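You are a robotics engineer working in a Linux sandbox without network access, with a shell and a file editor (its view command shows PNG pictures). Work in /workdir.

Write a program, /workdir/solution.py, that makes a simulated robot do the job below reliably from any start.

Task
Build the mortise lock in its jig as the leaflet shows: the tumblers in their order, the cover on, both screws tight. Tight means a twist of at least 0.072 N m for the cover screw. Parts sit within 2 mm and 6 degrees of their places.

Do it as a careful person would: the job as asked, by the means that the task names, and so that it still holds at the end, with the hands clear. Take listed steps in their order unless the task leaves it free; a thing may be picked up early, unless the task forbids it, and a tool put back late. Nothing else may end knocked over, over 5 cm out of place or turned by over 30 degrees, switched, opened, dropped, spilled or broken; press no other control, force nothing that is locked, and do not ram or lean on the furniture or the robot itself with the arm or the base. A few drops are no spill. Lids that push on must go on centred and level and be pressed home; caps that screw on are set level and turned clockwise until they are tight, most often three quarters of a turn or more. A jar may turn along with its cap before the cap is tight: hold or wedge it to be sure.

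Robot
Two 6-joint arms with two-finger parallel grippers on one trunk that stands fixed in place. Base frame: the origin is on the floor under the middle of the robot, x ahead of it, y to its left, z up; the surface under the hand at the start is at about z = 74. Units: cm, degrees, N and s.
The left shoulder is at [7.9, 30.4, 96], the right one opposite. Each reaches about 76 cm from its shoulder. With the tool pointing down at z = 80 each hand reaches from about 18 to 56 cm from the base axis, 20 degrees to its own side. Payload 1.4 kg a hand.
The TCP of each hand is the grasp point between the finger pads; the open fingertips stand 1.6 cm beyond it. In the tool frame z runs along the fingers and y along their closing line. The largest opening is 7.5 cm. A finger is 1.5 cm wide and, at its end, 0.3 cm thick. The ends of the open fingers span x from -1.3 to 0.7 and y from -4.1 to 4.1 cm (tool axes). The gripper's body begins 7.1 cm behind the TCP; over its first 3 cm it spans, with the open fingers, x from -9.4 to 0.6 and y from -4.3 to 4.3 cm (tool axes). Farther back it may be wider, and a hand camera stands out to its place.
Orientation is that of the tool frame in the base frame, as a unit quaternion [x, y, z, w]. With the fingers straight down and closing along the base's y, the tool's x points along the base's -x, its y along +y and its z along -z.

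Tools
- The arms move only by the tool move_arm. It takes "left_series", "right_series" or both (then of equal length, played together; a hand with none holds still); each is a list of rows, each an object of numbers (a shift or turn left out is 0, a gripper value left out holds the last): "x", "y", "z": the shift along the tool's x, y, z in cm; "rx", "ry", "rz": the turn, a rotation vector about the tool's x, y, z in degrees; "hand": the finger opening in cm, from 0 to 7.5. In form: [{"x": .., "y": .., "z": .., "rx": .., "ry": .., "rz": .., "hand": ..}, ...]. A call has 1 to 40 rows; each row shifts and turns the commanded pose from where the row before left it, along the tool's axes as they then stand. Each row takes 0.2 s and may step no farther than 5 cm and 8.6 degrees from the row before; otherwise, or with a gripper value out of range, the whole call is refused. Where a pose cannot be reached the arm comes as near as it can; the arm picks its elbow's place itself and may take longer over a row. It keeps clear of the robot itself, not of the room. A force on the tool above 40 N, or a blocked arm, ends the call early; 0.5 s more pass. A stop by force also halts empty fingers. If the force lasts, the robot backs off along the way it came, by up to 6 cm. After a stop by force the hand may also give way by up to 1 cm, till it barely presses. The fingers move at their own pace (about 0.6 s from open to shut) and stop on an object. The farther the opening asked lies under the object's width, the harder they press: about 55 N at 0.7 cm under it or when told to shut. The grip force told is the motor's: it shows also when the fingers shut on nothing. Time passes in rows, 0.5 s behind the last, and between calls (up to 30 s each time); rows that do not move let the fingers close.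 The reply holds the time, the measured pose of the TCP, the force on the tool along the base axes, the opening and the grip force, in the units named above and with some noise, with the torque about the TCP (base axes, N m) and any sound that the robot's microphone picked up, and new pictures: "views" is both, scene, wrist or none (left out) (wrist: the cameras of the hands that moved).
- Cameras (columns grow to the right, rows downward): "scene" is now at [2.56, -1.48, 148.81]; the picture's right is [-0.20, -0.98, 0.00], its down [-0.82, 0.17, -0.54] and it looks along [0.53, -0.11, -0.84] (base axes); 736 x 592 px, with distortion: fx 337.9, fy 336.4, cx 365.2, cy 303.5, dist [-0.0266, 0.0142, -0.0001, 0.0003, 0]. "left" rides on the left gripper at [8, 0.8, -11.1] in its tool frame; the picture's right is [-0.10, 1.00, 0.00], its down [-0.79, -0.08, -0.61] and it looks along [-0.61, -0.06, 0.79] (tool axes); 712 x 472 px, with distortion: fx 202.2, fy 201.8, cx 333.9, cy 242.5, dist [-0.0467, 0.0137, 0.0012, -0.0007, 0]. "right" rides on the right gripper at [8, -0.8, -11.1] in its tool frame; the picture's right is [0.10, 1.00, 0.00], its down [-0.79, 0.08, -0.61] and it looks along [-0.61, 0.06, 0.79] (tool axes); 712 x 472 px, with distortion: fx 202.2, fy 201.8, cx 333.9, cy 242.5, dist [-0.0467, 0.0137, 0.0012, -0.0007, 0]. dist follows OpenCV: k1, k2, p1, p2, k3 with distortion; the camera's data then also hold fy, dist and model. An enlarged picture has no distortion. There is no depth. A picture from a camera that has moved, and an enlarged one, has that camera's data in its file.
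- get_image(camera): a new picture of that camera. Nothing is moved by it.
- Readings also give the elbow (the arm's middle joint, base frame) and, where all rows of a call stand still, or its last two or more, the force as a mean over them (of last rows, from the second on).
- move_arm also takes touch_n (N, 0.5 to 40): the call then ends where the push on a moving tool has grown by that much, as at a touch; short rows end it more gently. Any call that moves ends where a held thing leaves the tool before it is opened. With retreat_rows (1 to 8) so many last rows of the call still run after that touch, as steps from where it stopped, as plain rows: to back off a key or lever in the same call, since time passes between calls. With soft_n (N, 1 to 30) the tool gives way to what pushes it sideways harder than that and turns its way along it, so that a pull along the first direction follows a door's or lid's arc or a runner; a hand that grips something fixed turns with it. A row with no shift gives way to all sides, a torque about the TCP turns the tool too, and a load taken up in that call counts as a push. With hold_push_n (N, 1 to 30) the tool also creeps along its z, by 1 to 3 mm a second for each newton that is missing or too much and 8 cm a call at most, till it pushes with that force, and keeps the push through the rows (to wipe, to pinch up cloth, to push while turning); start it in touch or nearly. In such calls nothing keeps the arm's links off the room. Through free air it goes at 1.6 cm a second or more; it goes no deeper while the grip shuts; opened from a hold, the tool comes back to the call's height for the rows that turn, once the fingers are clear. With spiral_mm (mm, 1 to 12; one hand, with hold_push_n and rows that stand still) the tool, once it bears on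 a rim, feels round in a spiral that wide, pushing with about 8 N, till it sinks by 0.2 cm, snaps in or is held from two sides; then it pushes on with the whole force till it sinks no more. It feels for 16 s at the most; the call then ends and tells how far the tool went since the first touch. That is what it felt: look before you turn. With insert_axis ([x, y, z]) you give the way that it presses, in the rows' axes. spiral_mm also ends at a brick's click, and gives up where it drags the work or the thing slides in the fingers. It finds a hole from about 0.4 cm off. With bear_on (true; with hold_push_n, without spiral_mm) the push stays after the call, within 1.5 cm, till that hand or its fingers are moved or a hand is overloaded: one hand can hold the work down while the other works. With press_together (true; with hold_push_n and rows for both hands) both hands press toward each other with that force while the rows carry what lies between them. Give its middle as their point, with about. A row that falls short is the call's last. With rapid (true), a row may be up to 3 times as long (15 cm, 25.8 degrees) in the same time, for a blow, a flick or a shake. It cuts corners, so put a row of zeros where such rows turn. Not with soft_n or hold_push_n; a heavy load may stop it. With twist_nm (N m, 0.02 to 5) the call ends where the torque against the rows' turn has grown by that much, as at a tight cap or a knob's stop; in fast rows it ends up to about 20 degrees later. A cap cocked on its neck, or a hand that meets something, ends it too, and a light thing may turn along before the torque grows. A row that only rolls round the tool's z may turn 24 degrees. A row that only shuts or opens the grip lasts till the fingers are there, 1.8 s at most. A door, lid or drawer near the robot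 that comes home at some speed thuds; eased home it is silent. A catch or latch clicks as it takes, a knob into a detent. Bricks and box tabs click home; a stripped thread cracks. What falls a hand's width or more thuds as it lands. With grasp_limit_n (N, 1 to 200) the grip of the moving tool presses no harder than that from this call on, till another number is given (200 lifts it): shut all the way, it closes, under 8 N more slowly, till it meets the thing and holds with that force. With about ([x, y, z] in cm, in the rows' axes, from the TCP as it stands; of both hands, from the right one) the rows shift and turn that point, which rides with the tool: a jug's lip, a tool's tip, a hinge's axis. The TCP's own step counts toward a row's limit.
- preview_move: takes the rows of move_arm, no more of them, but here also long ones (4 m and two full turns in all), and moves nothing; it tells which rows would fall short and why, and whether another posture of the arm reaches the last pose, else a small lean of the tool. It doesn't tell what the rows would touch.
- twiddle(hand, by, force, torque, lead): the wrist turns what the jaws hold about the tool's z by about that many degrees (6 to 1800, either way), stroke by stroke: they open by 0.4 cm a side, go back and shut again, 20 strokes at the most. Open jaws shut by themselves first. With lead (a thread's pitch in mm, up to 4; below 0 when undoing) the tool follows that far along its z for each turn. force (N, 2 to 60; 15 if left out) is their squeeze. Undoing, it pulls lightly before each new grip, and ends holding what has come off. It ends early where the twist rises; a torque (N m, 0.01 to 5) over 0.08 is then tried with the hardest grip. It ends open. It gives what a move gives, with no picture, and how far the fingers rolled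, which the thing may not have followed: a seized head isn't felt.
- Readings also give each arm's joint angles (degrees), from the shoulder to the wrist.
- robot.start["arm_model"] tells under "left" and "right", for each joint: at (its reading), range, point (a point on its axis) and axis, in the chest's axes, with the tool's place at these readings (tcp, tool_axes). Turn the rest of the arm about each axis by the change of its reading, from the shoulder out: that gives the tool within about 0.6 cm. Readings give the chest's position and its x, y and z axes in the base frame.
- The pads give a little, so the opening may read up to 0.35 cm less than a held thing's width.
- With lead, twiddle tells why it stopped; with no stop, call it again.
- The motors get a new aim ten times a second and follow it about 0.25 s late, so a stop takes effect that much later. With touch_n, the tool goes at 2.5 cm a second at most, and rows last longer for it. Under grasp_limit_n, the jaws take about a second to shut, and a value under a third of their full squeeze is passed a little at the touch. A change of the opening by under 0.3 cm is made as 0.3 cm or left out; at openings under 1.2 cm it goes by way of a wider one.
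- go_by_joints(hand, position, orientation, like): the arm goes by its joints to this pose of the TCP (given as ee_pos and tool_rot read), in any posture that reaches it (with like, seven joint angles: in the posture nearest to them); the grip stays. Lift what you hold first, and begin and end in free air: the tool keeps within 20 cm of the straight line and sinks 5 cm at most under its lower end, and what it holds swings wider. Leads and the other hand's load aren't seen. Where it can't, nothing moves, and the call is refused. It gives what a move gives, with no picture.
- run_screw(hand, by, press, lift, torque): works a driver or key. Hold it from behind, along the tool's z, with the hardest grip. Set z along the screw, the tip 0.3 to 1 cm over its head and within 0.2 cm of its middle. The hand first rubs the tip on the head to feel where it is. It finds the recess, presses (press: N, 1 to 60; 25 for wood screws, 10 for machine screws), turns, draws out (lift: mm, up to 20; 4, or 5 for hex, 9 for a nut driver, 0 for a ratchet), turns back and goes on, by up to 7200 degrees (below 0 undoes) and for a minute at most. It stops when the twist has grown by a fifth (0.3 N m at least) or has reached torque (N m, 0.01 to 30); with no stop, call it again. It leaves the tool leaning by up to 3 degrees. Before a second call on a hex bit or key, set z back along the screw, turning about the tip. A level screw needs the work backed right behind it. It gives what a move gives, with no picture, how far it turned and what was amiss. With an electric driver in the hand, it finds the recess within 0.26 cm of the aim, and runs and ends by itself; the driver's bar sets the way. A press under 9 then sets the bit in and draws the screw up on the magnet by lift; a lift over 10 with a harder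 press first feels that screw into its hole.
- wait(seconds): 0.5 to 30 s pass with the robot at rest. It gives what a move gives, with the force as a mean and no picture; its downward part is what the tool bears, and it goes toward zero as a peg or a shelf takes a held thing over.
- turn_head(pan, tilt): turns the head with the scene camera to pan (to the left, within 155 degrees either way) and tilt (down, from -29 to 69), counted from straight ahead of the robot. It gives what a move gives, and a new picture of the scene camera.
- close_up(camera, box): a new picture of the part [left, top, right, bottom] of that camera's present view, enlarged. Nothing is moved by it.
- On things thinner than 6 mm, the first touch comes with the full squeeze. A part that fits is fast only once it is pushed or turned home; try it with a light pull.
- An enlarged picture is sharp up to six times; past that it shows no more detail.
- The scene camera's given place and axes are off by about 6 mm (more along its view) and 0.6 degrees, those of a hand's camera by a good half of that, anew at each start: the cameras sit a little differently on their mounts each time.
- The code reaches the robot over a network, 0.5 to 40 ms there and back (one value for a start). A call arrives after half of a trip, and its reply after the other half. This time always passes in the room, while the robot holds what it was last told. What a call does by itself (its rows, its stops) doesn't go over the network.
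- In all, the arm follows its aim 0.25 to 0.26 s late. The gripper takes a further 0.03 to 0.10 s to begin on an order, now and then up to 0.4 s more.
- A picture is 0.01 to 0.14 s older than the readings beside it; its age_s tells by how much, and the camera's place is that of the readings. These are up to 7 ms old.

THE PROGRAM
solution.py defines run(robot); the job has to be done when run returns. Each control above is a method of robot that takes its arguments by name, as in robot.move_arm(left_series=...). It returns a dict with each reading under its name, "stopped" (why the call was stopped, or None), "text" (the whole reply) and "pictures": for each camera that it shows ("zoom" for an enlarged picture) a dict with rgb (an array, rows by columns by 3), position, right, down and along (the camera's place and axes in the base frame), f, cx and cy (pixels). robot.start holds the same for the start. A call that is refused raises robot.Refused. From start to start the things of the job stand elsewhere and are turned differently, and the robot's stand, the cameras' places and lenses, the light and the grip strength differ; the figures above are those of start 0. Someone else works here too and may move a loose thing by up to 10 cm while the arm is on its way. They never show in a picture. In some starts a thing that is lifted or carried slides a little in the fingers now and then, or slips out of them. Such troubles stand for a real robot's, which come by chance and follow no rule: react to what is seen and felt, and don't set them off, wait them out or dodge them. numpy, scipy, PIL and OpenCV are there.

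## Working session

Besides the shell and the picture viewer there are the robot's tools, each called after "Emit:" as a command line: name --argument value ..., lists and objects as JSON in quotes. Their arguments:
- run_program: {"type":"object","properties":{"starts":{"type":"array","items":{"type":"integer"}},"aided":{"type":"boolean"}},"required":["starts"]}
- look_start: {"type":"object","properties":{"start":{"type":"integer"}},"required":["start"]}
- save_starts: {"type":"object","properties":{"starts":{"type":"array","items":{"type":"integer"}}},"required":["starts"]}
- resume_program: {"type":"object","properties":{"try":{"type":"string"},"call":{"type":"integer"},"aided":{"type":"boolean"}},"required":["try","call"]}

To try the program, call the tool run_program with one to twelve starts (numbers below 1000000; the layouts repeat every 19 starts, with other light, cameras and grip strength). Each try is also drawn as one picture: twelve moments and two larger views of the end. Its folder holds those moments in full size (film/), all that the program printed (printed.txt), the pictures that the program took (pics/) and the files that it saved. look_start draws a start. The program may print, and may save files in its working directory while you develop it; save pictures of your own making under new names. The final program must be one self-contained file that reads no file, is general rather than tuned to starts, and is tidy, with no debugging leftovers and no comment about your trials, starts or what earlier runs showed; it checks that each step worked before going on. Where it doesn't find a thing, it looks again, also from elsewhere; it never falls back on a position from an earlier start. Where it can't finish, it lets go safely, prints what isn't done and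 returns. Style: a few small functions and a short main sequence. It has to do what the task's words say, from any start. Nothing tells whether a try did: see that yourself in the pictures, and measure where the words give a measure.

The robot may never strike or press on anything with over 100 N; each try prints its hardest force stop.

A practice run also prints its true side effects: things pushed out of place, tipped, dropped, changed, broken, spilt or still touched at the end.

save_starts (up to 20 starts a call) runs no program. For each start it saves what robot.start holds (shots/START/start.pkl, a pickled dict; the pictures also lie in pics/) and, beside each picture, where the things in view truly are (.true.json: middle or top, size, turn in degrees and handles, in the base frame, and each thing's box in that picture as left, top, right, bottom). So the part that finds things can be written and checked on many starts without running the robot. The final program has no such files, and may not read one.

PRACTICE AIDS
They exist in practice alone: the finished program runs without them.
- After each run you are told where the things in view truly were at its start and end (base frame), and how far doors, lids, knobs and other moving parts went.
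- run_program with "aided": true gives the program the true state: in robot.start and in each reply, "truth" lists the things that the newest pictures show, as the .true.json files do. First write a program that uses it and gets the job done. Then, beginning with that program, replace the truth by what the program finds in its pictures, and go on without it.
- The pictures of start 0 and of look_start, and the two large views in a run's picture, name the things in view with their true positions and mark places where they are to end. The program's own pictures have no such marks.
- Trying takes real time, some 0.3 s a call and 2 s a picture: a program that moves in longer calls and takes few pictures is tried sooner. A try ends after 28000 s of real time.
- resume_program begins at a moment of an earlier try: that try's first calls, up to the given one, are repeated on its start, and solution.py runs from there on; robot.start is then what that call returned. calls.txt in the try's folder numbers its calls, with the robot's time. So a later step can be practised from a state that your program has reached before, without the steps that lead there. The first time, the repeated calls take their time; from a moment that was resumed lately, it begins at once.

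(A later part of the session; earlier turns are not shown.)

```bash
cd /workdir/dev; cat v_scene.py v_kit.py; cat v_cell.py | head -60
```

```text
# ---------------------------------------------------------------- finding things

BENCH = 14, 102, -80, 66  # the stretch of x and y that the head searches
FLAT = 1, 1, 0.3, 3, 3, 10  # how loosely a thing that lies on the bench is fitted
SURE, LIKELY = 1.4, 1.0  # scores of a find


def overhead(views, x0, x1, y0, y1, scale=14):
    """Views from one spot, redrawn as one picture that looks straight down on a stretch of the table."""
    eye = views[0].pose[:3, 3]
    size = int((y1 - y0) * scale), int((x1 - x0) * scale)
    rgb, f, centre = np.zeros((*size[::-1], 3), np.uint8), scale * (eye[2] - TABLE), scale * np.array([y1 - eye[1], x1 - eye[0]])
    pose = shift(*eye) @ turn(z=90) @ DOWN
    for view in views:
        H = lens_matrix(view.f, view.centre) @ (inv(view.pose) @ pose)[:3, :3] @ inv(lens_matrix(f, centre))
        layer = cv2.warpPerspective(cv2.cvtColor(view.rgb, cv2.COLOR_RGB2RGBA), H, size, flags=cv2.INTER_LINEAR | cv2.WARP_INVERSE_MAP)
        inside, layer = layer[..., 3] == 255, layer[..., :3]
        shared = inside & rgb.any(2)
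        rgb[inside] = (layer[inside] * (rgb[shared].sum() + 1.0) / (layer[shared].sum() + 1.0)).clip(0, 255)
    return View(dict(rgb=rgb, f=f, cx=centre[0], cy=centre[1]), pose)


def lens_matrix(f, centre):
    return np.array([[f, 0, centre[0]], [0, f, centre[1]], [0, 0, 1]])


def survey(robot):
    """The whole bench as the head sees it, put together from enlarged pictures."""
    lens = robot.turn_head(pan=-7, tilt=60)['pictures']['scene']
    size = np.array(lens['rgb'].shape[1::-1])
    tile = (size / 3.85).astype(int)
    columns = np.linspace(0, size[0] - tile[0], 4)
    rows = (lens['cy'] - 0.38 * lens['f'] + (tile[1] - 8) * np.arange(-1, 2)).clip(0)
    corners = [*product(columns[1:3], rows[:1]), *[(x, y) for y in rows[1:] for x in columns[[1, 2, 0, 3]]]]
    pictures = [robot.close_up(camera='scene', box=[int(v) for v in np.r_[c, c + tile]])['pictures']['zoom'] for c in corners]
    return overhead([View(p) for p in pictures], *BENCH)


def paint(view, shape, T, origin=(0, 0), size=None):
    """A patch of the view in which each piece of a placed shape bears its number from 1, its holes 255."""
    labels = np.zeros(tuple(view.size if size is None else size)[::-1], np.uint8)
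    for k, clouds in sorted(enumerate(shape.clouds), key=lambda piece: (piece[1][0] @ T[2, :3]).max()):
        for hole, cloud in enumerate(clouds):
            outline = cv2.convexHull(np.round((view.pixels(apply(T, cloud)) - origin) * 8).clip(-1e6, 1e6).astype(np.int32))
            cv2.fillConvexPoly(labels, outline, 255 if hole else k + 1, shift=3)
    return labels


def stencil(view, shape, T, shrink):
    """Where each of a placed shape's colours should show, and the ground around it, as weights over a patch."""
    pixels, rim = view.pixels(apply(T, shape.corners)), int(0.3 * view.scale(T[:3, 3])) + 1
    origin = (pixels.min(0).clip(-view.size) - rim) // shrink * shrink
    size = ((pixels.max(0).clip(0, 2 * view.size) + rim - origin) // shrink + 1).clip(1).astype(int)
    labels = paint(view, shape, T, origin, size * shrink)
    areas = {name: np.isin(labels, [k + 1 for k, c in enumerate(shape.colours) if c == name]) for name in set(shape.colours)}
    total = sum(np.sqrt(area.sum()) for area in areas.values())
    weights = {name: area / (np.sqrt(area.sum()) * total + 1e-6) for name, area in areas.items()}
    ring = (cv2.dilate(labels, np.ones((2 * rim + 1,) * 2)) > 0) & (labels == 0)
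    weights['ground'] = 0.7 * ring / (ring.sum() + 1)
    return origin // shrink, {name: shrunk(w, shrink) * shrink ** 2 for name, w in weights.items()}


def shrunk(image, shrink):
    return cv2.resize(image.astype(np.float32), None, fx=1 / shrink, fy=1 / shrink, interpolation=cv2.INTER_AREA)


def colour_match(view, masks, shape, T, reach=0.0, shrink=1):
    """The best level shift, within reach cm, of a placed shape over the (shrunk) masks of a view, and its score."""
    origin, weights = stencil(view, shape, T, shrink)
    r, total = int(reach * view.scale(T[:3, 3]) / shrink), -0.7
    for name, w in weights.items():
        patch = cv2.warpAffine(masks[name], np.c_[np.eye(2), r - origin], np.add(w.shape[::-1], 2 * r), flags=cv2.INTER_NEAREST)
        total = total + cv2.matchTemplate(patch, w, cv2.TM_CCORR)
    _, score, _, at = cv2.minMaxLoc(total)
    middle = apply(T, shape.middle)
    return score, shift(*view.on_level(view.pixels(middle) + (np.array(at) - r) * shrink, middle[2]) - middle) @ T


def turned(attitude=np.eye(4), most=180):
    return [turn(z=yaw) @ attitude for yaw in range(-most, most, 12)]


def lying(shape, attitude, x, y, level):
    """The pose of a shape that rests on a level in that attitude, with its middle at x, y."""
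    points = apply(attitude, np.vstack([shape.corners, shape.middle]))
    return shift(x - points[-1, 0], y - points[-1, 1], level - points[:-1, 2].min()) @ attitude


def scan(top, masks, shape, attitudes, level, count=6):
    """The likeliest poses of a shape in an overhead view, by its colours alone."""
    shrink = int(np.clip(shape.radius / 1.2, 2, 7))
    masks = {name: shrunk(masks[name], shrink) for name in {*shape.colours, 'ground'}}
    clues = cv2.blur(masks[shape.colours[0]], (4, 4)) > 0.6
    spots = top.on_level(np.argwhere(clues)[:, ::-1] * shrink, level + shape.middle[2])[:, :2]
    cell = (top.pose[2, 3] - TABLE) / 3
    cells, found = np.round(spots / cell), []
    for key in np.unique(cells, axis=0):
        low, high = (f(spots[(cells == key).all(1)], 0) for f in (np.min, np.max))
        reach = (high - low).max() / 2 + shape.radius * 0.7
        found += [colour_match(top, masks, shape, lying(shape, attitude, *(low + high) / 2, level), reach, shrink)
                  for attitude in attitudes]
    best = []
    for _, T in sorted(found, key=lambda f: -f[0]):
        if len(best) < count and not any(alike(shape, T, U, 1.5, 30) for U in best):
            best.append(T)
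    return [max((colour_match(top, masks, shape, around(shape, T, turn(z=a)), 0.2 + shape.radius / 5, shrink) for a in range(-6, 7, 3)),
                key=lambda f: f[0]) for T in best]


def around(shape, T, rotation):
    """A placed shape's pose after a turn about its middle."""
    middle = apply(T, shape.middle)
    return shift(*middle) @ rotation @ shift(*-middle) @ T


def alike(shape, T, U, distance, angle):
    return norm(apply(T, shape.middle) - apply(U, shape.middle)) < distance and norm(rotvec(inv(T) @ U)) < angle


def on_table(top):
    """The colour masks of an overhead view, without what lies beyond the mat."""
    mat = cv2.morphologyEx(top.colours['mat'].astype(np.uint8), cv2.MORPH_OPEN, np.ones((9, 9)))
    outline = cv2.convexHull(max(cv2.findContours(mat, cv2.RETR_EXTERNAL, cv2.CHAIN_APPROX_SIMPLE)[0], key=cv2.contourArea))
    inside = cv2.erode(cv2.fillConvexPoly(np.zeros_like(mat), outline, 1), np.ones((9, 9))) > 0
    return {name: mask & inside for name, mask in top.colours.items()}


def without(top, masks, items, rim=2, fade=True):
    """The masks with placed shapes counted as ground, and unless they are to show through, less their colours."""
    covered = np.any([paint(top, shape, T) for shape, T in items] + [masks['ground'] & False], 0)
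    covered = cv2.dilate(covered.astype(np.uint8), np.ones((2 * rim + 1,) * 2)) > 0
    return {name: mask | covered if name == 'ground' else mask & ~(covered & fade) for name, mask in masks.items()}


def detect(top, masks, shape, attitudes, level, slack):
    """Poses of a shape in an overhead view, best first, each with a score up to 2 from its colours and edges."""
    found = []
    for score, T in scan(top, masks, shape, attitudes, level):
        if score > 0.1:
            M, quality = fit([top], [(shape, T)], shift(*apply(T, shape.middle)), slack, 2 + shape.radius / 2)
            found.append((score + quality, M @ T))
    return sorted(found, key=lambda f: -f[0])


def sightings(top, masks, part, level, all_ways):
    """Like detect, for a part that stands upright or lies in any way; where it was sought in vain, it comes later."""
    found = [f for base in part.bases[:None if all_ways else 1]
             for f in detect(top, masks, part.looks, turned(standing_on(base)), level, FLAT)]
    return sorted(found, key=lambda f: 0.3 * sum(alike(part.shape, f[1], T, 1.5, 181) for T in part.decoys) - f[0])


def white_rests(top, masks):
    """The white rails, rings and blocks that parts are stored on, as placed shapes."""
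    white = cv2.morphologyEx(masks['white'].astype(np.uint8), cv2.MORPH_OPEN, np.ones((3, 3)))
    outlines = [cv2.boxPoints(cv2.minAreaRect(c)) for c in cv2.findContours(white, cv2.RETR_EXTERNAL, cv2.CHAIN_APPROX_SIMPLE)[0]
                if cv2.contourArea(c) > 60]
    return [(Shape(plate(top.on_level(o, BOARD + 0.7)[:, :2], BOARD, BOARD + 1.1)), np.eye(4)) for o in outlines]


# ---------------------------------------------------------------- the parts

ALONG, ACROSS, ANY = (0, 180), (90, 270), range(0, 360, 15)  # headings of the hand on a part
SPARE = 3  # grasps of this rank only serve to move a part about on the bench


class Part:
    """A part of the lock.

    seat is its pose in the lock, and entry how far above that it first meets what guides it in.
    """

    def __init__(self, name, shape, seat, entry, grips, bases=None, raised=0.0, same=(np.eye(4),), opening=1.0, drop=0.22):
        self.name, self.shape, self.seat, self.entry, self.grips = name, shape, seat, entry, grips
        self.bases, self.same = shape.bases if bases is None else np.array(bases, float), np.array(same)
        self.raised, self.opening, self.drop = raised, opening, drop
        self.level, self.squeeze = TABLE + 0.25 + 1.3 * (raised > 0), 200 if shape.radius > 8 else 30
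        self.blur = 0.5 if shape is SPRING else 0.17 + 0.012 * shape.radius  # how far off its seat it may seem to be
        self.looks = SCREW_GLINT if shape is SCREW else shape
        self.pose = self.origin = self.goal = None
        self.done = self.tight = self.tumbled = False
        self.flops, self.decoys = [], []  # grasps that did not work out, and poses at which it was sought in vain

    @cached_property
    def grasps(self):
        """Tool poses on the part at which the fingers keep clear of the rest of it, their widths, and their ranks."""
        G, widths, ranks = map(np.array, zip(*self.grips, *spare_grips(self.shape) * (len(self.bases) > 1)))
        free = clearance([(self.shape, np.eye(4))], carry(G, gripper_balls(widths + 0.4)), 0.3) > 0.1
        return G[free], widths[free], ranks[free]

    @property
    def middle(self):
        return apply(self.pose, self.shape.middle)

    @property
    def upright(self):
        return np.argmax(self.bases @ -self.pose[2, :3]) == 0


def grips(*places, first=0):
    """Grasps at places (x, y, height of the fingertips, headings of the hand, width) on a part, ranked in this order."""
    rises = {tilt: 0.3 * np.cos(np.radians(tilt)) + 0.56 * abs(np.sin(np.radians(tilt))) for tilt in range(-60, 61, 6)}
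    return [(tool_pose((x, y, tip + rises[tilt]), heading, tilt) @ inv(PINCH), width, rank)
            for rank, (x, y, tip, headings, width) in enumerate(places, first) for heading, tilt in product(headings, rises)]


def spare_grips(shape):
    """Grasps across each piece of a shape, from all round."""
    return [(shift(*(cloud.min(0) + cloud.max(0)) / 2) @ across @ turn(x=flip) @ turn(y=tilt) @ inv(PINCH), width, SPARE)
            for cloud, *_ in shape.clouds for width, across in zip(np.ptp(cloud, axis=0), (turn(z=90), np.eye(4), turn(x=90)))
            for flip, tilt in product((0, 180), range(0, 360, 12)) if 0.35 < width < 4]


def hub_grips(width, *tips):
    return grips(*[(0, 0, tip, ANY, width) for tip in tips])


def screw_grips():
    """Grasps on a screw's head with its tip towards the hand's camera, and spare ones for a screw that lies."""
    return [(tool_pose((0, 0, 1.56), 0, tilt) @ shift(0.25, 0, -0.03) @ inv(PINCH), 0.92, 0) for tilt in range(42, 63, 2)] + [
        (turn(y=-80) @ shift(z=-0.03) @ G, width, rank)
        for G, width, rank in grips((1.3, 0, 0, ALONG, 0.92), (0.9, 0, 0, ACROSS, 1.8), first=SPARE)]


def driver_grips():
    return [(tool_pose((0, 0, -depth), 0, tilt), 4.2, 0) for depth, tilt in product((3.5, 5), range(0, 73, 3))]


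def kit():
    """The parts in the leaflet's order."""
    return [
        Part('switch', SWITCH, shift(-1.2, -7.4), 0.4, grips((0, 0, 0.6, ALONG, 1.0), (0, 0, 0.6, ACROSS, 2.0)), drop=0.32),
        Part('motor', MOTOR, shift(-2.7, 2.2), 0.4, grips((0.1, 0, 0.55, ALONG, 1.8), (0, 0, 0.55, ACROSS, 2.8)), drop=0.32),
        Part('latch', LATCH, shift(-3.1, 5.8), 1.83, grips(*[(x, 0, 0.12, ALONG, 0.69) for x in (1.1, 1.6, 2.1)],
                                                           (-1.2, 0, 0.3, ALONG, 2.4), (4.6, 0, 0.75, ACROSS, 0.39))),
        Part('spring', SPRING, shift(3.17, 5.8), 1.5, grips((0, 0, 0.42, ALONG, 1.2)), [(0, 0, -1), (1, 0, 0)],
             same=(np.eye(4), turn(z=180)), opening=0.4),
        Part('follower', FOLLOWER, shift(1, 1.6, -0.35) @ turn(z=2), 0.6, hub_grips(2.27, 1.0, 1.2), drop=0.35),
        Part('cam', CAM, shift(-2.4, -1), 1.6, hub_grips(1.6, 0.7, 0.85)),
        Part('rocker', ROCKER, shift(3.4, -1.2), 1.6, hub_grips(1.49, 0.7, 0.85)),
        Part('deadbolt', DEADBOLT, shift(-3.04, -4.6), 2.25,
             grips((-0.6, 0, 0.8, ALONG, 3.4), (-0.35, 0, 0.8, ALONG, 3.4), (-1.7, 0, 0.55, ACROSS, 3.4))),
        *[Part(name + ' tumbler', tumbler(neck, colour), shift(2.2, -4.6, z), 2.25 - z, grips((-3, 0, -0.12, ALONG, 2.2)),
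               [(0, 0, -1)], raised=0.8, drop=min(0.65, 1.38 - z))
          for name, colour, neck, z in (('brass', 'gold', 0.35, 0.3), ('black', 'black', 0, 0.6), ('steel', 'steel', -0.35, 0.9))],
        Part('cover', COVER, shift(z=1.6), 0.65, grips((1, 1.6, 0.4, ANY, 2.68)), [(0, 0, -1)], raised=0.8),
        *[Part(name + ' screw', SCREW, shift(x, y, 1.05), 0.75, screw_grips(), [(0.985, 0, -0.174)], same=turned(), drop=0.45)
          for name, (x, y) in zip(('left', 'right'), SCREW_HOLES)]]


# ---------------------------------------------------------------- the bench and getting about on it

class Cell:
    """The two arms and what is known of the bench. Places count from where the head saw the lock."""

    def __init__(self, robot):
        self.robot, self.arms, self.parts = robot, (Arm(robot, 'left'), Arm(robot, 'right')), kit()
        self.lock = self.leaflet = self.rack = self.top = None
        self.stand = np.eye(4)
        self.driver = Part('driver', DRIVER, shift(z=15.6), 6.65, driver_grips(), [(0, 0, -1)], opening=3.3)
        self.cover, self.screws, self.rests = self.parts[-3], self.parts[-2:], []
        self.arms[0].other, self.arms[1].other = self.arms[::-1]

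    def things(self, but=None):
        """The placed shapes of all that stands on the bench."""
        placed = [(LOCK, self.lock), (LEAFLET, self.leaflet), (RACK, self.rack),
                  *[(p.shape, p.pose) for p in [*self.parts, self.driver] if p is not but]]
        return [(shape, T) for shape, T in placed if T is not None]

    def seats(self, part):
        return self.lock @ part.seat @ part.same

    def over_lock(self, point):
        return (np.abs(apply(inv(self.lock), point)[:2]) < (6, 10)).all()

    def obstacles(self, but=None, ground=TABLE):
        return [(STAND, self.stand), (TABLETOP, shift(z=min(ground, BOARD + 0.3))), *self.rests, *self.things(but)]

    def blockers(self, but=None):
        """All that may hide a part from a camera."""
        return [(shape, T) for shape, T in self.things(but) + self.arms[0].body() + self.arms[1].body()
                if but is None or T is not but.pose]


def room(cell, arm, q, others):
    """How clear of the bench's things, and with a wider berth of the other arm's shapes, the arm is at each q."""
    balls, berth = arm.balls(q), max(arm.berth, arm.other.berth)
    return np.minimum(clearance(cell.obstacles(), balls, 4.0), clearance(others, balls, berth + 4) - berth)


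def exits(arm, q):
    """Ways out of a posture towards the tucked one, each with its cost and two stops."""
    inward, T = np.array([0, 1, 1, 1, 1, 0]), arm.tool(q)
    backed = arm.joints_for(np.array([shift(z=6) @ T, T @ shift(z=-9)]), q, 4.5)
    return [(cost + share, p, p + share * inward * (TUCKED - p))
            for cost, p, shares in [(0, q, (0, 0.2, 0.5, 1)), *[(0.8, p, (0.3, 1)) for p in backed if np.isfinite(p).all()]]
            for share in shares]


def route(cell, arm, goal, others):
    """Stops that lead the arm to the goal, drawn in no more than the things in the way call for; or None.

    A load stays over the bench if there is a way for that.
    """
    second_best = None
    for (_, *out), (_, *back) in sorted(product(exits(arm, arm.q), exits(arm, goal)), key=lambda ways: ways[0][0] + ways[1][0]):
        stops = np.array([arm.q, *out, *back[::-1], goal])
        path = np.vstack([np.linspace(p, q, int(np.abs(q - p).max() / 3) + 2) for p, q in zip(stops, stops[1:])])
```

```bash
cd /workdir/dev; sed -n 61,400p v_cell.py; cat v_drive.py v_job.py
```

```text
        tips = arm.tool(path)[:, :3, 3]
        overhang = arm.load and tips[:, 0].min() < min(tips[0, 0], tips[-1, 0], cell.lock[0, 3] - 19) - 1
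        if overhang and second_best is not None:
            continue
        balls = arm.balls(path)
        gaps, apart = clearance(cell.obstacles(), balls, 3.0), clearance(others, balls, max(arm.berth, arm.other.berth) + 1.5)
        needed = np.min([gaps[k] - 0.3 + 0.1 * np.linalg.norm(tips - tips[k], axis=1) for k in (0, -1)], 0)
        if (gaps >= np.minimum(needed, 2.5)).all() and apart.min() > min(apart[0], apart[-1]) - 1:
            if not overhang:
                return stops[1:]
            second_best = stops[1:]
    return second_best


def travel(cell, arm, goal, hand=None):
    """Take the arm to these joint angles; the other arm makes way if it has to."""
    other = arm.other
    if not np.isfinite(goal).all():
        raise Setback('the %s arm cannot reach there' % arm.side)
    stops = route(cell, arm, goal, other.body()) if room(cell, arm, goal, other.body()) > 0 else None
    if stops is None:
        away = route(cell, other, other.parked, arm.body())
        if away is not None:
            other.glide(*away)
        stops = route(cell, arm, goal, other.body())
    if stops is None:
        raise Setback('the %s arm finds no free way' % arm.side)
    arm.glide(*stops, hand=hand)
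    if np.abs(arm.q - goal).max() > 3:
        arm.glide(goal)


def park(cell):
    for arm in cell.arms:
        if np.abs(arm.q - arm.parked).max() > 5:
            travel(cell, arm, arm.parked)


def viewpoints(cell, arm, point, distances, margin, others):
    """Joint angles at which the arm is clear of everything and its camera has the point in view beyond the fingers."""
    spots = np.array([apply(arm.eye, d * np.array([u, v, 1]) / norm([u, v, 1]))
                      for u, v, d in product((-0.6, 0, 0.6), (-0.7, -0.35), distances)])
    T = np.array([tool_pose(point, yaw, tilt) for yaw, tilt in product(range(-150, 151, 20), range(-15, 61, 15))])
    q = arm.joints_for((T[:, None] @ np.array([shift(*-spot) for spot in spots])).reshape(-1, 4, 4))
    q = np.vstack([arm.q, q[np.isfinite(q).all(1)]])
    seen = apply(inv(arm.tool() @ arm.eye), point)
    good = np.r_[abs(seen[0]) < 0.8 * seen[2] and -0.85 < seen[1] / seen[2] < -0.25, np.ones(len(q) - 1, bool)]
    return q[good & (room(cell, arm, q, others) > margin)]


def find_fixtures(cell, masks):
    """Note where the survey shows the lock, which is screwed down, and the leaflet and the driver's rack, which are not."""
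    for name, shape in ('lock', LOCK), ('leaflet', LEAFLET_FOOT), ('rack', RACK_BLOCK):
        if name != 'lock' or cell.lock is None:
            found = detect(cell.top, masks, shape, turned(most=60), TABLE, (1, 1, 0.01, 0.05, 0.05, 10))
            if found and found[0][0] > 0.8:
                setattr(cell, name, found[0][1])
        if getattr(cell, name) is None:
            raise Setback('the %s is not to be seen' % name)
    if not any(shape is DRIVER for arm in cell.arms for shape, _ in arm.load):
        cell.driver.pose = cell.rack @ cell.driver.seat


def take_stock(cell):
    """Survey the bench with the head, and note where the fixtures and the loose parts are: the plain ones first."""
    park(cell)
    top = cell.top = survey(cell.robot)
    masks = on_table(top)
    find_fixtures(cell, masks)
    loose = sorted((p for p in cell.parts if not p.done), key=lambda p: -p.shape.radius)
    for part in loose:
        part.pose = None
    known = [*cell.things(), (OUT_OF_REACH, shift(z=TABLE))]
    for screws, (least, rim) in product((False, True), ((SURE, 8), (SURE - 0.15, 8), (LIKELY, 3))):
        free = without(top, masks, known, rim)
        if screws:
            cell.rests = white_rests(top, without(top, masks, known, 8))
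            free = without(top, free, cell.rests, 4)
        for part in [p for p in loose if p.pose is None and (p.shape is SCREW) == screws]:
            found = sightings(top, free, part, part.level, part.tumbled or least == LIKELY)
            if found and found[0][0] > least:
                say('  stock',part.name,'%.2f'%found[0][0]) if least<SURE else 0 # DEBUG
                part.pose = found[0][1]
                free, masks = (without(top, m, [(part.shape, part.pose)]) for m in (free, masks))


def view_of_lock(cell, arm, point, radius, reach=0.0):
    """A picture near the lock whose camera pose is set right by the lock in it, and how well the lock was found."""
    view, lock = arm.look(point, radius), [(LOCK, cell.lock), *[(COVER, cell.cover.pose)] * cell.cover.done]
    blockers = [(shape, T) for shape, T in cell.blockers() if shape not in dict(lock)]
    scope = dict(rolls=range(-6, 7, 2), zooms=np.arange(0.88, 1.13, 0.04)) if reach else {}
    M, quality = locate([view], lock, shift(*point), np.repeat([0.2 + reach / 2, 0.3 + reach], 3), blockers, reach + 0.6,
                        spread=4 + 2 * reach, **scope)
    view.pose = inv(M) @ view.pose
    return view, quality


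def find_fingers(arm):
    """Correct the camera's place on the hand by how it sees the open fingers."""
    T = arm.tool()
    view = arm.look(T[:3, 3], 4.5)
    fits = [locate([view], arm.hand()[:2], T, np.full(6, 0.5), (), 1.0, spread=6, zooms=(zoom,)) for zoom in np.arange(0.91, 1.1, 0.03)]
    M, quality = max(fits, key=lambda f: f[1])
    if quality < 0.25:
        raise Setback('the %s camera does not see its fingers' % arm.side)
    arm.eye = inv(M @ T) @ view.pose


def calibrate(cell, arm):
    """Learn the arm's errors from looks at the lock in postures as unlike as can be."""
    middle, other = cell.lock[:3, 3], arm.other
    q = viewpoints(cell, arm, middle, (23, 28), 3.9, other.body(other.parked))
    q = q[(arm.tool(q) @ arm.eye)[:, 2, 3] > middle[2] + 17]
    apart = -np.abs(q - np.median(q, 0)).sum(1)
    for k in range(9):
        goal = q[np.argmax(apart)]
        apart = np.minimum(apart if k else np.inf, np.linalg.norm((q - goal) * [3, 2, 2, 2, 1.5, 0.7], axis=1))
        travel(cell, arm, goal, hand=6)
        if k == 0:
            find_fingers(arm)
        view, quality = view_of_lock(cell, arm, middle, 12, 2 if arm.fixes else 6)
        if quality > 0.6:
            arm.learn(view.pose @ inv(arm.eye))
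        if len(arm.fixes) == 7:
            break
    if len(arm.fixes) < 4:
        raise Setback('the %s camera does not find the lock' % arm.side)
    cell.stand = shift(*np.mean([(inv(undo) - a.chain.pose(q))[:3, 3] for a in cell.arms for q, undo in a.fixes], 0))


# ---------------------------------------------------------------- driving the screws

DRIVEN = 0.4  # how high a screw's tip is in the lock once its head bears on the cover
PULL_OUT = 1, 2.5, 4, 5.5, 7, 8.2  # heights by which the driver leaves its rack


def ease_of_driving(cell, arm, screw, G):
    """ease for each turn of the driver over a screw (rows) and each grasp on it (columns)."""
    poses = cell.lock @ shift(*screw.seat[:2, 3], -1) @ inv(TIP) @ screw.same
    return ease(cell, arm, cell.driver, poses[:, None], G, np.full(len(G), 4.2))


def plan_driver(cell):
    """The best arm and grasp for the driver."""
    driver = cell.driver
    G, widths, _ = driver.grasps
    merit = np.array([ease(cell, arm, driver, driver.pose, G, widths + driver.opening)
                      + sum(ease_of_driving(cell, arm, screw, G).max(0) for screw in cell.screws) for arm in cell.arms])
    if not np.isfinite(merit).any():
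        raise Setback('the driver cannot be reached')
    side, k = np.unravel_index(merit.argmax(), merit.shape)
    return cell.arms[side], G[k]


def sight_driver(cell, arm):
    """Note how the driver sits in the fingers, where it turns easily; returns its pose."""
    return check_load(cell, arm, cell.driver, [arm.look(*load_view(arm))], turns=(0, -5, 5, -10, 10))


def take_driver(cell):
    """Close in on the driver, looking twice, and draw it straight up out of its rack. Returns the arm."""
    driver = cell.driver
    if driver.pose is None:
        take_stock(cell)
    arm, G = plan_driver(cell)
    travel(cell, arm, arm.joints_for(driver.pose @ G @ shift(z=-10)), hand=7.5)
    for reach, back in (3, 4), (1, 0):
        T, quality = refine([arm.look(driver.middle, 11)], DRIVER, driver.pose, shift(*driver.middle), (1, 1, 0.5, 1.5, 1.5, 5),
                            cell.blockers(but=driver), reach)
        if quality < 0.55:
            driver.pose = None
            raise Setback('the driver is not where it was')
        driver.pose = T
        arm.move(T @ G @ shift(z=-back), pace=2)
    arm.move(T @ G)
    arm.grip(0)
    if abs(arm.width - 4.2) > 0.3:
        arm.grip(7.5)
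        arm.move(T @ G @ shift(z=-10), pace=2)
        raise Setback('the fingers did not close on the driver')
    arm.load, driver.pose = [(DRIVER, inv(arm.tool()) @ T)], None
    for height in PULL_OUT:
        arm.move(tool_for(arm, T, height))
    for _ in range(3):
        if (sight_driver(cell, arm) - T)[2, 3] > driver.entry + 0.8:
            return arm
        arm.move(tool_for(arm, T, PULL_OUT[-1] + 0.3))
    raise Setback('the driver does not come out of its rack')


def sight_bit(cell, arm, screw):
    """Let the other camera look at the bit and the screw from two sides, and note where both are."""
    other, head, driver = arm.other, apply(screw.pose, RECESS), arm.tool() @ arm.load[0][1]
    views = watch(cell, [other], head + [0, 0, 1.5], 4.5)
    post_observer(cell, arm, arm.q, np.linspace(head - [0, 0, 0.3], head + [0, 0, 4], 5), views[0].pose[:3, 3])
    views += watch(cell, [other], head + [0, 0, 1.5], 4.5)
    fits = [refine(views, DRIVER, driver, driver @ TIP, (0.5, 0.5, 0.4, 0.7, 0.7, 0.5), cell.things(), reach) for reach in (0.8, 2)]
    driver, quality = max(fits, key=lambda f: f[1])
    if quality < 0.55:
        raise Setback('the bit is not to be seen')
    arm.load = [(DRIVER, inv(arm.tool()) @ driver)]
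    tips = [cell.lock @ shift(*screw.seat[:2, 3], DRIVEN + z) for z in (0, 0.25, 0.5, 0.75)]
    fits = [refine(views, SCREW, T, T, (0.05, 0.05, 0.12, 4, 4, 1), cell.blockers(but=screw), 0.1) for T in tips]
    fits.append(refine(views, SCREW, tips[-1], tips[-1], (0.1, 0.1, 0.2, 8, 8, 1), cell.blockers(but=screw), 0.3, LEANS[:9]))
    screw.pose = max(fits, key=lambda f: f[1])[0]


def tighten(cell, arm, screw):
    """Press the driver onto a screw till its clutch clicks and the head is seen to bear on the cover."""
    def bit_at(height):
        return tool_for(arm, shift(*apply(screw.pose, RECESS)) @ inv(TIP) @ rotation, height)
    merit = ease_of_driving(cell, arm, screw, inv(arm.load[0][1])[None])[:, 0]
    rotation, clicked = turn(z=yaw_of(cell.lock)) @ screw.same[merit.argmax()], False
    travel(cell, arm, arm.joints_for(bit_at(3.5), spare=3))
    post_observer(cell, arm, arm.reach(bit_at(1.3)), apply(screw.pose, np.linspace((0, 0, 1.5), (0, 0, 6), 5)))
    for _ in range(7):
        sight_driver(cell, arm)
        arm.settle(bit_at(0), 0.25, 0.3, above=1.3)
        sight_bit(cell, arm, screw)
        say('  screw',as_six(inv(cell.lock)@screw.pose)) # DEBUG
        if clicked and (inv(cell.lock) @ screw.pose)[2, 3] < DRIVEN + 0.15:
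            screw.tight = True
            return arm.move(bit_at(3.5))
        arm.settle(bit_at(0), 0.08, 0.22, above=0.4, tries=12)
        arm.press((bit_at(-0.3), (0, 0, -2)), (bit_at(-0.6), (0, 0, -13)), sink=(arm.tool() - bit_at(-0.1))[2, 3], hold=24)
        clicked |= 'click' in arm.reply['text']
        say('  drive',clicked,((arm.tool()-bit_at(0))@arm.tip)[:3,3],rotvec(arm.tool()@inv(bit_at(0))),arm.reply[arm.side+'_ft_force']) # DEBUG
        arm.follow(np.linspace(arm.command, arm.q, 4))
        arm.lift(1.8)
    raise Setback('the %s does not get tight' % screw.name)


def put_driver_back(cell, arm):
    """Look at the rack from a step back, feel for its hole, lower the driver into it and let go."""
    driver = cell.driver
    travel(cell, arm, arm.joints_for(tool_for(arm, cell.rack @ shift(x=-10) @ driver.seat, PULL_OUT[-1] + 0.5)))
    view = arm.look(apply(cell.rack, (0, -3, 3)), 12)
    check_load(cell, arm, driver, [view], turns=(0, -5, 5))
    rack, quality = refine([view], RACK, cell.rack, cell.rack, (1, 1, 0.3, 0.7, 0.7, 5), arm.body(), 3)
    if quality < 0.45:
        raise Setback('the rack is not to be seen')
    cell.rack = rack
    for angle, distance in [(0, 0), *product(range(0, 360, 60), [0.55]), *product(range(0, 360, 30), [1.1])]:
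        home = shift(*apply(turn(z=angle), (distance, 0, 0)) + rack[:3, 3]) @ turn(z=yaw_of(rack)) @ driver.seat
        arm.move(tool_for(arm, home, PULL_OUT[-1]), pace=2)
        arm.settle(tool_for(arm, home, driver.entry), 0.15, 0.3, above=0.6)
        arm.press((tool_for(arm, home, driver.entry - 2), (0, 0, -0.5)), sink=1.0)
        say('  rack',((arm.tool()-tool_for(arm,home))@arm.tip)[:3,3]) # DEBUG
        if ((arm.tool() - tool_for(arm, home)) @ arm.tip)[2, 3] < driver.entry - 1:
            break
        arm.follow([arm.q])
    else:
        raise Setback('the driver does not go into its rack')
    for height in 3, 1.5, 0, -0.2:
        arm.move(tool_for(arm, home, height))
    arm.grip(7.5)
    arm.load, driver.pose = [], home
    arm.move(arm.tool() @ shift(z=-10), pace=2)


# ---------------------------------------------------------------- the job

def holder(cell, part):
    """The arm that has a part in its fingers, if any. One that has slipped out over the lock is looked for there."""
    for arm in cell.arms:
        if arm.load:
            arm.grip(0, part.squeeze)
            if arm.width > 0.2:
                return arm
            print('The %s has slipped out.' % part.name)
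            point, arm.load, part.tumbled = load_view(arm)[0], [], len(part.bases) > 1
            arm.lift(HOVER, hand=4)
            if cell.over_lock(point):
                spot(cell, arm, part, np.r_[point[:2], cell.lock[2, 3] + 1], 5)


def deliver(cell, arm, part, goal):
    """Take the held part to a seat or a place on the bench; with no goal, anywhere that is free."""
    if goal is None:
        set_aside(cell, arm, part)
    elif cell.over_lock(goal[:3, 3]):
        put_in(cell, arm, part, goal)
    else:
        put_down(cell, arm, part, goal)


def shift_part(cell, part, choose):
    """Carry a part once, as choose plans it. One that a setback has left in the fingers gets a second chance at its goal."""
    arm = holder(cell, part)
    if arm:
        goal, part.goal = part.goal, None
        return deliver(cell, arm, part, goal)
    if part.pose is None:
        search_for(cell, part)
    plan = not part.done and approach(cell, part, choose)
    if plan:
        arm, G, width, goal = plan
        grasp(cell, arm, part, G, width, goal)
        deliver(cell, arm, part, goal)


def uncover(cell):
    """Lay the cover elsewhere if it lies on other parts, or may be hiding a tumbler."""
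    cover, others = cell.cover, [p for p in cell.parts if p is not cell.cover and p.shape is not SCREW]
    if cover.pose is None or any(clearance([(COVER, cover.pose)], carry(p.pose, p.shape.points)) < 1.5 if p.pose is not None
                                 else p.raised for p in others):
        shift_part(cell, cover, choose_relay)
        take_stock(cell)


def fit_part(cell, part):
    """Take a part to its seat, by way of better places on the bench where no one grasp serves."""
    for _ in range(6):
        shift_part(cell, part, choose_move)
        if part.done:
            return
    raise Setback('the %s cannot be taken in a way that suits its seat' % part.name)


def drive_screws(cell):
    """Take the driver, tighten both screws with it, and put it back."""
    arm = holder(cell, cell.driver) or take_driver(cell)
    for screw in cell.screws:
        if not screw.tight:
            tighten(cell, arm, screw)
    put_driver_back(cell, arm)


def persist(cell, step, *subject):
    """Go through a step, and take it up again after each setback, a few times over."""
    for left in range(8, -1, -1):
        try:
            step(cell, *subject)
            break
        except (Setback, cell.robot.Refused) as setback:
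            say(trace()) # DEBUG
            print('Setback:', setback)
            if not left:
                raise Setback(setback)
    for arm in cell.arms:
        arm.berth = BERTH


def stand_down(cell):
    """Put down whatever a hand still holds, and move the hands clear."""
    for arm in cell.arms:
        if arm.load and arm.width > 0.2:
            part = next(p for p in [*cell.parts, cell.driver] if p.shape is arm.load[0][0] and p.pose is None)
            put_driver_back(cell, arm) if part is cell.driver else set_aside(cell, arm, part)
        arm.load = []
    park(cell)


def run(robot):
    cell = Cell(robot)
    try:
        persist(cell, take_stock)
        for arm in cell.arms:
            persist(cell, calibrate, arm)
        mark('uncover') # DEBUG
        persist(cell, uncover)
        for part in cell.parts:
            mark(part.name) # DEBUG
            if part is cell.screws[0]:
                persist(cell, take_stock)
            persist(cell, fit_part, part)
        mark('driver') # DEBUG
        persist(cell, drive_screws)
    except Setback as setback:
        print('Giving up:', setback)
    except Exception: say(trace()) # DEBUG
    mark('end') # DEBUG
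    try:
        persist(cell, stand_down)
    except Setback as setback:
        print('The hands are not clear:', setback)
    undone = ['fit the ' + p.name for p in cell.parts if not p.done] + ['tighten the ' + s.name for s in cell.screws if not s.tight]
    print('Not done: ' + ', '.join(undone) if undone else 'The lock is built.')
```

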